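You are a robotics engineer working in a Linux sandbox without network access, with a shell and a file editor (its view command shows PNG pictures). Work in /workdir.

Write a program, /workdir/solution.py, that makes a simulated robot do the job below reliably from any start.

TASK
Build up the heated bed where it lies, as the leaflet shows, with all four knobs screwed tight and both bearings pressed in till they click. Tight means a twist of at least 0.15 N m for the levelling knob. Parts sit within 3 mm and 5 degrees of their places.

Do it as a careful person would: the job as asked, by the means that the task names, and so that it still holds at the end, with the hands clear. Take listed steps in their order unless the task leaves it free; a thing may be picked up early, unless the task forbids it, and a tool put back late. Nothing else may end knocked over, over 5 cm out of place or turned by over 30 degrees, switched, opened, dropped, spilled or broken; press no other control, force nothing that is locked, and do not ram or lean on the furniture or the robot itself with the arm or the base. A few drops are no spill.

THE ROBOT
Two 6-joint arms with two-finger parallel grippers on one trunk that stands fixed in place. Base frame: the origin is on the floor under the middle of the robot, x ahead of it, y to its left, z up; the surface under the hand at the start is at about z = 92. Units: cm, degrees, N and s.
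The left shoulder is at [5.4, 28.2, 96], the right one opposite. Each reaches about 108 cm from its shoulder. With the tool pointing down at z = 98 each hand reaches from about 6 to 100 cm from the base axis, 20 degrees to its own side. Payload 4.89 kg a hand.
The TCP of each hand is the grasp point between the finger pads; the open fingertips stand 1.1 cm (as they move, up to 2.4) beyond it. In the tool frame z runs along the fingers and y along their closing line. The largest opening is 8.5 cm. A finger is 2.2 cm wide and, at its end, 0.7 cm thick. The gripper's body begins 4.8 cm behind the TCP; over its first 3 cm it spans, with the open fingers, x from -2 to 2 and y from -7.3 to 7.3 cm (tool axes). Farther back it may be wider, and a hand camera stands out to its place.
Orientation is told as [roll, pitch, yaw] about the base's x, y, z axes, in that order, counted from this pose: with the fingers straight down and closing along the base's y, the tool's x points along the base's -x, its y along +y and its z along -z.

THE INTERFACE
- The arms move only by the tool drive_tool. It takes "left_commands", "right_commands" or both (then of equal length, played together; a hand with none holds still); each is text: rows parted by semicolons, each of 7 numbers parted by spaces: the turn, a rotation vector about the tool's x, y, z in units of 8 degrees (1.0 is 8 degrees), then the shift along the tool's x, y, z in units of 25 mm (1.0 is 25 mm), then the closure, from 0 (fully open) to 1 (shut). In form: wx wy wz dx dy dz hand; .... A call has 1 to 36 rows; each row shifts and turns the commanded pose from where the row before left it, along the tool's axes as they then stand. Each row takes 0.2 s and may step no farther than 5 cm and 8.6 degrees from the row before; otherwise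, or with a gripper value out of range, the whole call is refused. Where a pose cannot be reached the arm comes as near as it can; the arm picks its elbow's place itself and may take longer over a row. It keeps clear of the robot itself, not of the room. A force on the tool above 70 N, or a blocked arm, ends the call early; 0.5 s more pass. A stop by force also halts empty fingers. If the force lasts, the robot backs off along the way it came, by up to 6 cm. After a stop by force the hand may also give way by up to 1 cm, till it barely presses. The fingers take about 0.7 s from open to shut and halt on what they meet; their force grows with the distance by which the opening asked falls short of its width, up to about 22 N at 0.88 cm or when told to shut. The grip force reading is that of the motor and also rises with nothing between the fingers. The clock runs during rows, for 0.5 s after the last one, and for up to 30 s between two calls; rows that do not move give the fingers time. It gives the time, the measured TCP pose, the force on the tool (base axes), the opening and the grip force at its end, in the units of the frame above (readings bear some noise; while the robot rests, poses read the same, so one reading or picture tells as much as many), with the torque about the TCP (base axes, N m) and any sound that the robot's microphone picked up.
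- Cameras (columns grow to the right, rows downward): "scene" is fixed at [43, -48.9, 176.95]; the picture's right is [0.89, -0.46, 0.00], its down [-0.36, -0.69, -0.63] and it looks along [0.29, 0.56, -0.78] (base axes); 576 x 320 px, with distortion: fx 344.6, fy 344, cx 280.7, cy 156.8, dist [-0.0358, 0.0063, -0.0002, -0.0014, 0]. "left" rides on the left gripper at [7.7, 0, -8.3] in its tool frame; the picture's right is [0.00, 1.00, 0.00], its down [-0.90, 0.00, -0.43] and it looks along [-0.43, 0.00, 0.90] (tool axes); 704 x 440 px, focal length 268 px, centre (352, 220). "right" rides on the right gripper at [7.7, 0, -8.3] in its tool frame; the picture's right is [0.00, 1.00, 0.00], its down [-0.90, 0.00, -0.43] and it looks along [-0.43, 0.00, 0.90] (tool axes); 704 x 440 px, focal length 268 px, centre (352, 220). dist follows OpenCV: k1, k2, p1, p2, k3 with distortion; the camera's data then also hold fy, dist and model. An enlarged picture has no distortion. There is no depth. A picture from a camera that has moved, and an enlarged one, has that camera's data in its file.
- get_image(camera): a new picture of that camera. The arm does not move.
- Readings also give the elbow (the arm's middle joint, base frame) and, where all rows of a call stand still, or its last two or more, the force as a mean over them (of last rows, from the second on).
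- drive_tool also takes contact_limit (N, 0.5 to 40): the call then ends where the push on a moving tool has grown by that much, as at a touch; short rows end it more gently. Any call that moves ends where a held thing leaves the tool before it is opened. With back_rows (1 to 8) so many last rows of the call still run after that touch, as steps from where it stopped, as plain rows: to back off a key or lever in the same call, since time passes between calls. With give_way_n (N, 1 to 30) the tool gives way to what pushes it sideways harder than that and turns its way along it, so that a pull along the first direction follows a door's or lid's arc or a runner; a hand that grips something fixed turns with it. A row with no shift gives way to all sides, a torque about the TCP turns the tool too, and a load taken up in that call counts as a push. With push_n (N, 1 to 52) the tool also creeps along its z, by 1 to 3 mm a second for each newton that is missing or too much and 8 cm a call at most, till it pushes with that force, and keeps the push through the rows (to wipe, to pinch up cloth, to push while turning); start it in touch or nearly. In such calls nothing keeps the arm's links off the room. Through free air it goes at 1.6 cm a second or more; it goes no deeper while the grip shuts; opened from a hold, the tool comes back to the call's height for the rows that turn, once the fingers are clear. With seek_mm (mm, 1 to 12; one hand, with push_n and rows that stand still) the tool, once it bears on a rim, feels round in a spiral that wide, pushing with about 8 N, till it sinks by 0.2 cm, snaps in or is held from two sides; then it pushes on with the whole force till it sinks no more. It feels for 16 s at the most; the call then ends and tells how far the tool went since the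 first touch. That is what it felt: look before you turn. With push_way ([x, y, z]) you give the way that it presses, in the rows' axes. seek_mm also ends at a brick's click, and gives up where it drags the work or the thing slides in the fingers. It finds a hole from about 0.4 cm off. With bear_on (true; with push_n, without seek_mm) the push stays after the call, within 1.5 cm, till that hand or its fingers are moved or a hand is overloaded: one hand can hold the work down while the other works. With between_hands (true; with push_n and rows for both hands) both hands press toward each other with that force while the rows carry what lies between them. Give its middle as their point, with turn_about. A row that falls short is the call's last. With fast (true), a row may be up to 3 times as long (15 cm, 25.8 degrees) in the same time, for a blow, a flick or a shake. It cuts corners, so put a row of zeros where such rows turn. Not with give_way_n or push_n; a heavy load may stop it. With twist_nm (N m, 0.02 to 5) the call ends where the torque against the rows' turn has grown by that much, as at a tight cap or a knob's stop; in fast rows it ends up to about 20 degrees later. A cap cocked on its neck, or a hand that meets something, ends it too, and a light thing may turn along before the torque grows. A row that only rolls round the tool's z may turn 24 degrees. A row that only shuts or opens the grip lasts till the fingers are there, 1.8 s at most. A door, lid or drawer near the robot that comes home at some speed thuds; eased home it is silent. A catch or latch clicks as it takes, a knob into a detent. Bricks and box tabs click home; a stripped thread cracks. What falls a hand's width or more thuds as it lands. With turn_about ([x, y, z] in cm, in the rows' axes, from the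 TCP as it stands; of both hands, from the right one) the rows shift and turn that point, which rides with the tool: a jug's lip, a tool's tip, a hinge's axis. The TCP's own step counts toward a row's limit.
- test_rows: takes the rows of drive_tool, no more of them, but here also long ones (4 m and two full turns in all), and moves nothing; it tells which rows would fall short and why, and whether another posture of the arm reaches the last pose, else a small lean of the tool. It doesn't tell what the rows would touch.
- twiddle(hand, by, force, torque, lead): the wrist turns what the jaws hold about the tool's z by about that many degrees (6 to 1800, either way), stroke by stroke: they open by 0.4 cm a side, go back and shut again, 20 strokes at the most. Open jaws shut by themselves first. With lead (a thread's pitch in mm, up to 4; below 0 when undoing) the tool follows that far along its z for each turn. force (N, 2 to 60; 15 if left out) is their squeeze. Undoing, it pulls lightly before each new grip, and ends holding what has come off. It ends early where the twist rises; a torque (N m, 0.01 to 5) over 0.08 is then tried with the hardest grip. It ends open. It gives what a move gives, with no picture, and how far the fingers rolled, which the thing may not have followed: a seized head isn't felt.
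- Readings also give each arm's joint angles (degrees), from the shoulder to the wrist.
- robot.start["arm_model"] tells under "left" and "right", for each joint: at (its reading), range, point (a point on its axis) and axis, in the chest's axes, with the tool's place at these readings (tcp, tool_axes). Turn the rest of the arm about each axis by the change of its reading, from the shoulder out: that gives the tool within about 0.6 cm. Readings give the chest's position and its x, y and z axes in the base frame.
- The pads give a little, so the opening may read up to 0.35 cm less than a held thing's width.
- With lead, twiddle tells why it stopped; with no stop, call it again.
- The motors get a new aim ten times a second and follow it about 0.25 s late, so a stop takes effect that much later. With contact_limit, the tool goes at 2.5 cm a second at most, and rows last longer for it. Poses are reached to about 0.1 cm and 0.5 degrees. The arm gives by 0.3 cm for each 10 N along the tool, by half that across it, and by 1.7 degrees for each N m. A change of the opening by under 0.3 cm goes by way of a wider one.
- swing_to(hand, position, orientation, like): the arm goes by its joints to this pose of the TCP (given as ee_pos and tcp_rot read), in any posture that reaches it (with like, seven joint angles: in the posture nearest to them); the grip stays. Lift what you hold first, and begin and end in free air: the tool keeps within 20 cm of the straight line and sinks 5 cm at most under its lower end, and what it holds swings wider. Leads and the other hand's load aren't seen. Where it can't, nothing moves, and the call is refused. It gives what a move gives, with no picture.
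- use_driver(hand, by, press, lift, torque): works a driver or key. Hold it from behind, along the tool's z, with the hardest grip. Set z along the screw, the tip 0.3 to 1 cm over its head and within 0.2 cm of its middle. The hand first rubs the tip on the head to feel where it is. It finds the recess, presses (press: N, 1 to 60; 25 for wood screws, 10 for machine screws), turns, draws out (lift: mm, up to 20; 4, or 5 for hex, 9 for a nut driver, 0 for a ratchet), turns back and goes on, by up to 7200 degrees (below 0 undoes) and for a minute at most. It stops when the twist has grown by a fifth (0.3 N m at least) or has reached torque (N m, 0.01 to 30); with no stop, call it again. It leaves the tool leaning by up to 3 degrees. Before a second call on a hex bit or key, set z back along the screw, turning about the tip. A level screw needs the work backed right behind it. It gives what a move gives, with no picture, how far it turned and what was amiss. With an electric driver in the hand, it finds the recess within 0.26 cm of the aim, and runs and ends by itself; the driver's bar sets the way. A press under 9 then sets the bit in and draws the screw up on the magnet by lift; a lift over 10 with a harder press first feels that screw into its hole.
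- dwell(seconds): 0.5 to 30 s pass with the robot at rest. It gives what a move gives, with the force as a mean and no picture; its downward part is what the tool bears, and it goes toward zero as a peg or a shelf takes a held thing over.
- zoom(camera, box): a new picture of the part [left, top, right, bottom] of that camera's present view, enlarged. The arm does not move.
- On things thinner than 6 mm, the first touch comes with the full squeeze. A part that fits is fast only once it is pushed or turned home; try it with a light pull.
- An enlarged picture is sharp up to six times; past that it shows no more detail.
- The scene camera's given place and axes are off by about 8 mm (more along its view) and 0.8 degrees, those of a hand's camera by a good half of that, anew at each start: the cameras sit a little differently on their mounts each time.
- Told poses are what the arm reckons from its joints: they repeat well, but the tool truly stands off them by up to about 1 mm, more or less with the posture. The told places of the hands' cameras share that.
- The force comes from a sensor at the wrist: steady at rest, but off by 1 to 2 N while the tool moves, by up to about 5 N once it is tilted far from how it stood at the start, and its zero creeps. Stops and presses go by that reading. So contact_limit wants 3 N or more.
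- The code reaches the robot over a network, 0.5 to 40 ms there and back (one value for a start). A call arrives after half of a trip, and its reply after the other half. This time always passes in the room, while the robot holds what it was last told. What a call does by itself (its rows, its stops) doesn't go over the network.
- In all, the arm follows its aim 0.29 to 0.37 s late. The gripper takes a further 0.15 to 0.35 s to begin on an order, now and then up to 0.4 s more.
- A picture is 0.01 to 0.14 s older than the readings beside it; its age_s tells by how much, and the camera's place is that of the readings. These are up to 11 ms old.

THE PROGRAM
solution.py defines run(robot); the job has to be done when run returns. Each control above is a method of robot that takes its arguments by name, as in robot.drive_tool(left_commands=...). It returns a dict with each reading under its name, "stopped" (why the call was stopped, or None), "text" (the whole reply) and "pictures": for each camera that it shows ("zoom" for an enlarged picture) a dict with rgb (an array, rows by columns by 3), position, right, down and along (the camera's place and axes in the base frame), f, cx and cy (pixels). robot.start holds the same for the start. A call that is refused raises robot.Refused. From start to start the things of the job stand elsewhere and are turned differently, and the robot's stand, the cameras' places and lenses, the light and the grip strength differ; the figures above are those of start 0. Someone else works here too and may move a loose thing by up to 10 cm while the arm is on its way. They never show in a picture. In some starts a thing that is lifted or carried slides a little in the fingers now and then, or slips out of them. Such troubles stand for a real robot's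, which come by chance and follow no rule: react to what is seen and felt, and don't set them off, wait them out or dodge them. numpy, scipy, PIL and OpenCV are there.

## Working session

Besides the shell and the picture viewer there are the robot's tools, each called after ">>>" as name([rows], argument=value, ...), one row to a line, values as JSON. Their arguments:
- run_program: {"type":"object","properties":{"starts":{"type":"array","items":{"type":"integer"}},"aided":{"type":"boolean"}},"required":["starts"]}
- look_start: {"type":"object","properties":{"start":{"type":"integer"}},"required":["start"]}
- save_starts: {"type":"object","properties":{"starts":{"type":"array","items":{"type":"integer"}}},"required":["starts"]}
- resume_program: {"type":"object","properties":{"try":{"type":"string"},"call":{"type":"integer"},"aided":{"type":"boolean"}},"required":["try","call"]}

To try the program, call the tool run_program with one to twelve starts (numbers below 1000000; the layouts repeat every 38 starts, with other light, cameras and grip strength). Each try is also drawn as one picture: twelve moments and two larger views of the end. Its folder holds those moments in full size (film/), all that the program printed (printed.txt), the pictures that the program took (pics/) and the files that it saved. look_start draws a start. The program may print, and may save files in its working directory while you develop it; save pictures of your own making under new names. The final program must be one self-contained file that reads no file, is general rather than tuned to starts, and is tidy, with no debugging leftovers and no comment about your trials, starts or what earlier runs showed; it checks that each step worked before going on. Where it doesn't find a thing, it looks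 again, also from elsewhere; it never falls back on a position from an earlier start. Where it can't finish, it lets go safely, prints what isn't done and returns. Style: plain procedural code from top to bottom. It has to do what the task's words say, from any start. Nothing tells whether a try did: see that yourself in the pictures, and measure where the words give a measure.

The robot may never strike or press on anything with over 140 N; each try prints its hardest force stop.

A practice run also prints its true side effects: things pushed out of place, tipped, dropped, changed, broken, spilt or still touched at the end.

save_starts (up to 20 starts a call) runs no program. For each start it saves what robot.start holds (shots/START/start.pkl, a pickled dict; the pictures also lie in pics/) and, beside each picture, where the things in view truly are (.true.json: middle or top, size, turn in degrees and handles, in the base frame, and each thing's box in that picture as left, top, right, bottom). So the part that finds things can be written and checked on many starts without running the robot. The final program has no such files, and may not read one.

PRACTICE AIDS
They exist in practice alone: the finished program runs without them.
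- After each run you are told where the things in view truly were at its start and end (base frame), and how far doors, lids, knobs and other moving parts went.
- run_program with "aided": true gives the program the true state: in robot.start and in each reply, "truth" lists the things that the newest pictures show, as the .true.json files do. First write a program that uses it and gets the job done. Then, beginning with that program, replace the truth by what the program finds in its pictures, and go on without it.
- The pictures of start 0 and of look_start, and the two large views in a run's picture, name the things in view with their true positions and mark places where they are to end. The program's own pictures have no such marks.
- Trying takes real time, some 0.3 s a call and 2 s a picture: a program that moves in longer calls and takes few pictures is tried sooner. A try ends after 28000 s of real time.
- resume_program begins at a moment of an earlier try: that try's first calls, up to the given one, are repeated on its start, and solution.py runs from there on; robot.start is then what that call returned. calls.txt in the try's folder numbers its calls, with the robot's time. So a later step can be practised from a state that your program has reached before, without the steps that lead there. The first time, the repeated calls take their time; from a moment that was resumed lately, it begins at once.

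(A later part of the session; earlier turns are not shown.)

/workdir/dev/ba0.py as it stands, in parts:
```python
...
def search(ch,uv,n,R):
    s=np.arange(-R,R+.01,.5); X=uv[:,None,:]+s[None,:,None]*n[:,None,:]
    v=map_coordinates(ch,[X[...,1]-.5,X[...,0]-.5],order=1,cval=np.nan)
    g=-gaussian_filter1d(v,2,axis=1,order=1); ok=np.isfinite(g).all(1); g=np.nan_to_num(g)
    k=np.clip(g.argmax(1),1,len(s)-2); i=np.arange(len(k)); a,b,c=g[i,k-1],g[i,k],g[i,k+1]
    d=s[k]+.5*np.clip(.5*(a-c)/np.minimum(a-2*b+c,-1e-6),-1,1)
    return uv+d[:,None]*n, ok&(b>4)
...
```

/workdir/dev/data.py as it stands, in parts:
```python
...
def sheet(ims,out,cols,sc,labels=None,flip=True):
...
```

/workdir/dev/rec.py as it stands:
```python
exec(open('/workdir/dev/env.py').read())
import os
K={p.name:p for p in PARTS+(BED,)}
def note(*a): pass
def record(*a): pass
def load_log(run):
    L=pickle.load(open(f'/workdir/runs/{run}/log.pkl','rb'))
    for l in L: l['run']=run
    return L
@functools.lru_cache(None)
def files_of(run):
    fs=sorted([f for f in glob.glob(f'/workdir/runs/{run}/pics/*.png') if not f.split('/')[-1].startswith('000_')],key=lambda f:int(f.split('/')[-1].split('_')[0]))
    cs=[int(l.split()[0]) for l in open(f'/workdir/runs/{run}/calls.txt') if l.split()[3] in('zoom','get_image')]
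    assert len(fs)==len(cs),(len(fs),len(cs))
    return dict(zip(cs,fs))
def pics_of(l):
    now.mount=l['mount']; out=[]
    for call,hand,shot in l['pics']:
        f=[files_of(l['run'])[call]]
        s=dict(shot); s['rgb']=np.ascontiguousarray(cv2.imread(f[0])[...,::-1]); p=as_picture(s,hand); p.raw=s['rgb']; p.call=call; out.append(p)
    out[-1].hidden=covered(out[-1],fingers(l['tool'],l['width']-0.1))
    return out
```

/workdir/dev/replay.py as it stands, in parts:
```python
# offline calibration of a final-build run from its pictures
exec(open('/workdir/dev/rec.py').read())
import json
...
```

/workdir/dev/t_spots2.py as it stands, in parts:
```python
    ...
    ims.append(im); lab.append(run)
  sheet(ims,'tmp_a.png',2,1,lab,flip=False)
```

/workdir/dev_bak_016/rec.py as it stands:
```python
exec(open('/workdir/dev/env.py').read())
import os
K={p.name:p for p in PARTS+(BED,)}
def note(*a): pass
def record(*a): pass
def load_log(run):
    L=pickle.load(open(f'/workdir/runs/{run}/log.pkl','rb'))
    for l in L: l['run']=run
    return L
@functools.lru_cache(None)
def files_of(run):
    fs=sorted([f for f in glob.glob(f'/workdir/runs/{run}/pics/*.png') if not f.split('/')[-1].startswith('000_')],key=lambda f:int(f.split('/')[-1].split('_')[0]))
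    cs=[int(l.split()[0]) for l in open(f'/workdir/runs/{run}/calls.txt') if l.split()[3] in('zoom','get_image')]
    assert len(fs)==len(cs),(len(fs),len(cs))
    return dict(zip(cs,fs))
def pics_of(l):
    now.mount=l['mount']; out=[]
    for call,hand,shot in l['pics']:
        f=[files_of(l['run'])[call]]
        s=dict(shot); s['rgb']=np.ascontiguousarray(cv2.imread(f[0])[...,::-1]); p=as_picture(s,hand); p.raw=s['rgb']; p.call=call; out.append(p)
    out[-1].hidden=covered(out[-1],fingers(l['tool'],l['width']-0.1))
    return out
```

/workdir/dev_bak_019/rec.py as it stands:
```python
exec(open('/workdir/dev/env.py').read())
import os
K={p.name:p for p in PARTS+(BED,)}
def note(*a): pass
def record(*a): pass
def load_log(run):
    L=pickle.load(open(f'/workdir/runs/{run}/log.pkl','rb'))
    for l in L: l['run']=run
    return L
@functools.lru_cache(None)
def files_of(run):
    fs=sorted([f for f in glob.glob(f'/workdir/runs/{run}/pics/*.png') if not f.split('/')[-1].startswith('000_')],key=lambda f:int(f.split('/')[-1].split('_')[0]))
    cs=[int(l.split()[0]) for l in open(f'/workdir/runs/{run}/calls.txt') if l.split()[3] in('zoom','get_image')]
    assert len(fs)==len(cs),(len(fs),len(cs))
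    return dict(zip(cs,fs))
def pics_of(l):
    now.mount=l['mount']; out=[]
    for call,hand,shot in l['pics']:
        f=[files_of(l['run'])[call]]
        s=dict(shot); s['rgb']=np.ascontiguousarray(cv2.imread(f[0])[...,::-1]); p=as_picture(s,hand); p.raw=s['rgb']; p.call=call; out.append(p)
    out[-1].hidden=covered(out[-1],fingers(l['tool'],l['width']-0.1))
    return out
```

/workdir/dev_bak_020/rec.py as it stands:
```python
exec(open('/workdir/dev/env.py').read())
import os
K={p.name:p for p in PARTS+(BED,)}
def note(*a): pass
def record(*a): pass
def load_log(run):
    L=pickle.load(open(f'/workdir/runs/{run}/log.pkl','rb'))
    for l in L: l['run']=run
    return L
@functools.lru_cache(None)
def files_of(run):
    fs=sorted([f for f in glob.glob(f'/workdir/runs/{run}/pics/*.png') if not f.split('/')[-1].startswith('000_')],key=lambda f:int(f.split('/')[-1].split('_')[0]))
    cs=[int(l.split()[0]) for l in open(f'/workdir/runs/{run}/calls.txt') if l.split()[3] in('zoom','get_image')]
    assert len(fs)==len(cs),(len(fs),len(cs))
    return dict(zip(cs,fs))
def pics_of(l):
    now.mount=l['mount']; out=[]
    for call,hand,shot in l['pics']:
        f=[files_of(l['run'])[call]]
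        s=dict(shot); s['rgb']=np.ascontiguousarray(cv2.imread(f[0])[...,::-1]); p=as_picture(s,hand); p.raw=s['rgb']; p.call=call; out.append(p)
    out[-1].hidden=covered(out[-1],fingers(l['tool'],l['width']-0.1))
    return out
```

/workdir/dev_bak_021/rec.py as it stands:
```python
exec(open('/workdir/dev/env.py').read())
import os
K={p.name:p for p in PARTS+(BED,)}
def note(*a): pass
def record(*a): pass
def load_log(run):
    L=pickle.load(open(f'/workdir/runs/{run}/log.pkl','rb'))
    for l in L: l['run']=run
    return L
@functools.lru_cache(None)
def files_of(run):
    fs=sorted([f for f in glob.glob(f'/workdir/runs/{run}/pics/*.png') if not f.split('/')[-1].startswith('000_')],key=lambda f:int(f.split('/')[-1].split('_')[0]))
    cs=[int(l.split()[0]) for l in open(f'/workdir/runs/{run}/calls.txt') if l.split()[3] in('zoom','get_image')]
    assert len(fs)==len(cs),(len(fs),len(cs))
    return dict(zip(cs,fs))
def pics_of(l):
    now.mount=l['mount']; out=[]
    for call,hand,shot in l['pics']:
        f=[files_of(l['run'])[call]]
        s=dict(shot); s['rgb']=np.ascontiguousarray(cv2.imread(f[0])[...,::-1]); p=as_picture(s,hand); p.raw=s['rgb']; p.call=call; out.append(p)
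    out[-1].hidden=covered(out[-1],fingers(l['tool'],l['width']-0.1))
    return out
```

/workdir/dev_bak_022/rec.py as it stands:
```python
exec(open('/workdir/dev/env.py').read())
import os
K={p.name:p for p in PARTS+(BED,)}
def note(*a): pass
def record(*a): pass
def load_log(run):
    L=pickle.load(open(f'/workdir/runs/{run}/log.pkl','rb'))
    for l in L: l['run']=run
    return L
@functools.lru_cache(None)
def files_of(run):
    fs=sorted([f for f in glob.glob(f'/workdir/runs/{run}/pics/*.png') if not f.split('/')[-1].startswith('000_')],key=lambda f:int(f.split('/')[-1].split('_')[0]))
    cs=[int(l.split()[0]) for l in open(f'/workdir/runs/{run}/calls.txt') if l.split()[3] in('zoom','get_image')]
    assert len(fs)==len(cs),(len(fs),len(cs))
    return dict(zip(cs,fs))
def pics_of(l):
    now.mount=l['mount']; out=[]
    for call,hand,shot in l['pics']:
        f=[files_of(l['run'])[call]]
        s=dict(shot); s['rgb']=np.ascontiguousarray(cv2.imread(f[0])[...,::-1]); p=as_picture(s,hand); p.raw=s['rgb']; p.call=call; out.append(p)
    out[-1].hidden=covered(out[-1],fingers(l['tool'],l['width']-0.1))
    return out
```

```bash
cd /workdir; cmp solution.py final_v3.py && echo same; python - <<'E'
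exec(open('/workdir/dev/rec.py').read())
S=[366]+list(range(340,351)); ims=[]
for s in S:
    f=sorted(glob.glob(f'runs/025_start{s}/film/*.png'))[-1]
    im=cv2.imread(f)[...,::-1]; ims.append(np.ascontiguousarray(im))
print(ims[0].shape)
sheet(ims,'tmp_b.png',3,430/ims[0].shape[1],[str(s) for s in S])
import re
for s in (366,342,343,346,350):
    L=[l.split() for l in open(f'/workdir/runs/025_start{s}/calls.txt')]
    print(s,re.sub(r'(.)\1{3,}',lambda m:f'{m.group(1)}{len(m.group(0))} ',''.join(l[3][0] for l in L)))
E
grep -c "" runs/025_start343/printed.txt; head -3 runs/025_start343/calls.txt
```

```text
same
(400, 640, 3)
366 ddgzdgzdzdzdzdzddgzdzdzdzdzdgz14 ddzdzdzdzdzdzdzdzdzd13 zdzdzd8 zzd6 zdzdzdzd8 zzd6 zdzdzdzd7 zdzdgzddzdzdzd8 zzd4 zdzdzdzd8 zzd4 zdzdzdzd13 zdzddzd8 zzd4 zdzdzdzd8 zzd5 zdzdzdzd8 zzd5 zdzd75 zzddzdzddzd8 zzd7 zddzd73 zzdzdzdzd6 zzd7 zdzd81 zzdzdzdzd13 zdzddzd7 zzd7 zdzd74 zzdzdzdzd8 zzd6 zdzdzdzd8 zzd6 zd
342 ddgzdgzdzdzdzdzddgzdzdzdzdzdgz12 dgzddzdzdzdzdzdzdzdzdzdzd13 zdzdzd8 zzd4 zddzdzdzddzdzdgzdzdzdzd6 zzd6 zdzdzdzd6 zzd6 zdzdzddzd8 zzd6 zddzdzdzd8 zzd6 zddzdzdzd6 zzd6 zdzdzdzd6 zzd5 zdzd76 zzdzdzdzd8 zzd6 zdzd76 zzddzdzdzd8 zzd7 zddzd70 zzddzdzdzd8 zzd7 zddzd69 zzdzdzdzd11 zdzdgzzdzdzdzdzdzd6 zzd6 zd7 zdzdzd8 zzd5 zd
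343 ddgzdgzdzdzdzdzddgzdzdzdzdzdgz15 ddzdzdzdzdzdzdzdzdzd7 zdzdzdgzdzdzdzdzddzd12 zdzddzd6 zzd6 zddzdzdzd8 zzd6 zdzdzddzd6 zzd6 zddzdzdzd7 zzd6 zdzdzdzd6 zzd4 zddzdzdzd8 zzd6 zddzdzdzd8 zzd7 zdzd77 zzdzdzdzd11 zdzdgzdzdzdzd8 zzd5 zddzd71 zzddzdzdzd8 zzd7 zdzd215 zzdzdzdzd6 zzd7 zddzd221 zzdzdzdzd8 zzd6 zdzdzdzd8 zzd6 zd
346 ddgzdgzdzdzdzdzddgzdzdzdzdzdgz12 ddzdzdzdzdzdzdzdzdzd8 zzd5 zddzdzdzd8 zzd7 zdzdzdzd8 zzd6 zdzdzdzd11 zdzdgzdzdzdzd8 zzd6 zdzdzdzd13 zdzdzd8 zzd5 zddzdzddzd8 zzd6 zdzdzddzd13 zdzddzd8 zzd7 zddzd78 zzddzdzdzd8 zzd7 zdzd77 zzdzdzdzd8 zzd5 zdzd191 zzdzdzdzd11 zdzdgzdzdzdzd8 zzd7 zdzd189 zzddzdzdzd8 zzd6 zdzdzdzd6 zzd6 zd
350 ddgzdgzdzdzdzdzddgzdzdzdzdzdgz14 ddzdzdzdzdzdzdzdzdzd7 zdzdgzdzdzdzdzdzd6 zzd4 zdzdzdzd8 zzd4 zdzdzdzd6 zzd4 zddzdzdzd8 zzd5 zdzdzdzd8 zzd6 zddzdzdzd6 zzd6 zdzdzddzd8 zzd7 zdzd77 zzdzdzdzd8 zzd8 zddzd81 zzddzdzdzd6 zzd7 zdzd221 zzdzdzdzd8 zzd5 zdzd178 zzddzdzdzd7 zzd6 zdzdzdzd8 zzd6 zd
3
1 2.4 s drive_tool
2 4.9 s drive_tool
3 4.9 s get_image
```

View /workdir/tmp_b.png

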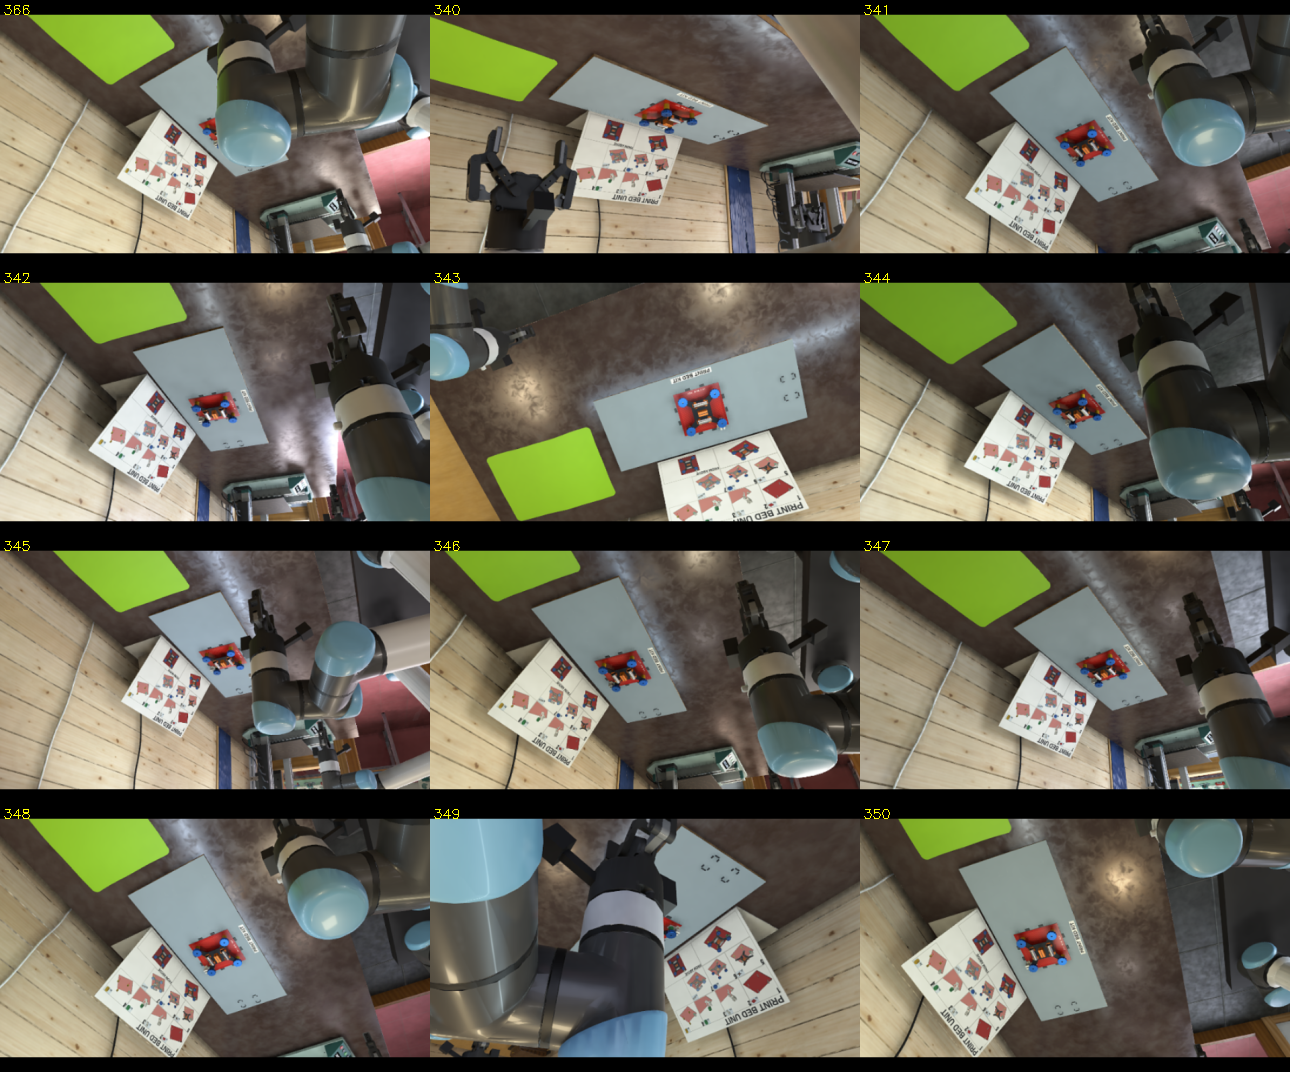

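```bash
cd /workdir; python - <<'E'
exec(open('/workdir/dev/rec.py').read())
import re
ims=[];lab=[]
rd=lambda f:np.ascontiguousarray(cv2.imread(f)[...,::-1])
for s in (366,343,350):
    run=f'025_start{s}'; L=[l.split() for l in open(f'runs/{run}/calls.txt')]; t=''.join(l[3][0] for l in L); F=files_of(run)
    m=re.search(r'zd{7}zdz',t); a=m.start()
    print(s,[(L[k][0],round(float(L[k][1])-float(L[k-1][1]),1)) for k in range(a+1,a+8)])
    cs=sorted(F); i=cs.index(a+1)
    for c in cs[i-1:i+3]: ims.append(rd(F[c])); lab.append(f'{s} c{c}')
for s in (366,349):
    F=files_of(f'025_start{s}'); cs=sorted(F)
    for c in (cs[-2],cs[-1]): ims.append(rd(F[c])); lab.append(f'{s} c{c}')
sheet(ims,'tmp_a.png',4,0.45,lab)
E
```

```text
366 [('127', 1.1), ('128', 1.0), ('129', 1.0), ('130', 1.6), ('131', 1.2), ('132', 1.7), ('133', 3.8)]
343 [('64', 1.1), ('65', 1.1), ('66', 1.1), ('67', 1.6), ('68', 1.3), ('69', 1.7), ('70', 3.8)]
350 [('63', 1.0), ('64', 1.1), ('65', 1.0), ('66', 1.6), ('67', 1.2), ('68', 1.6), ('69', 7.3)]
```

View /workdir/tmp_a.png

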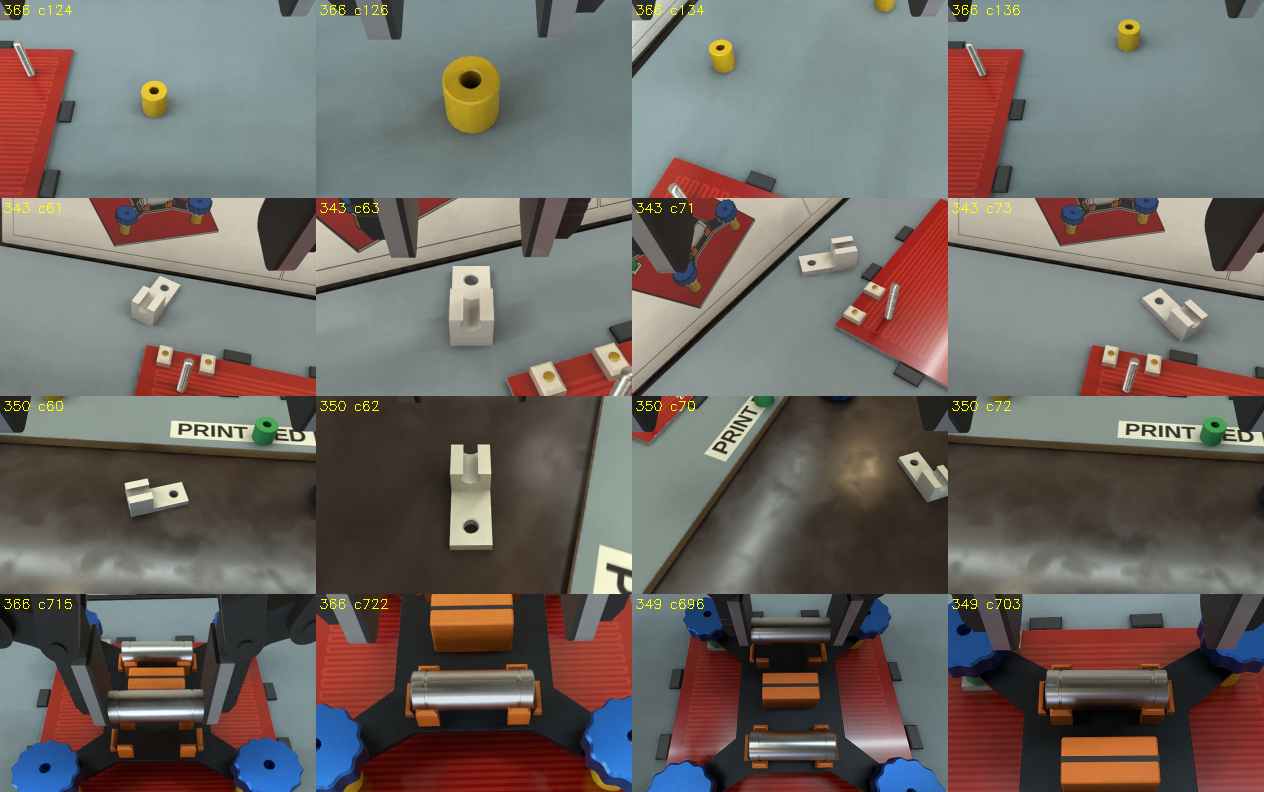

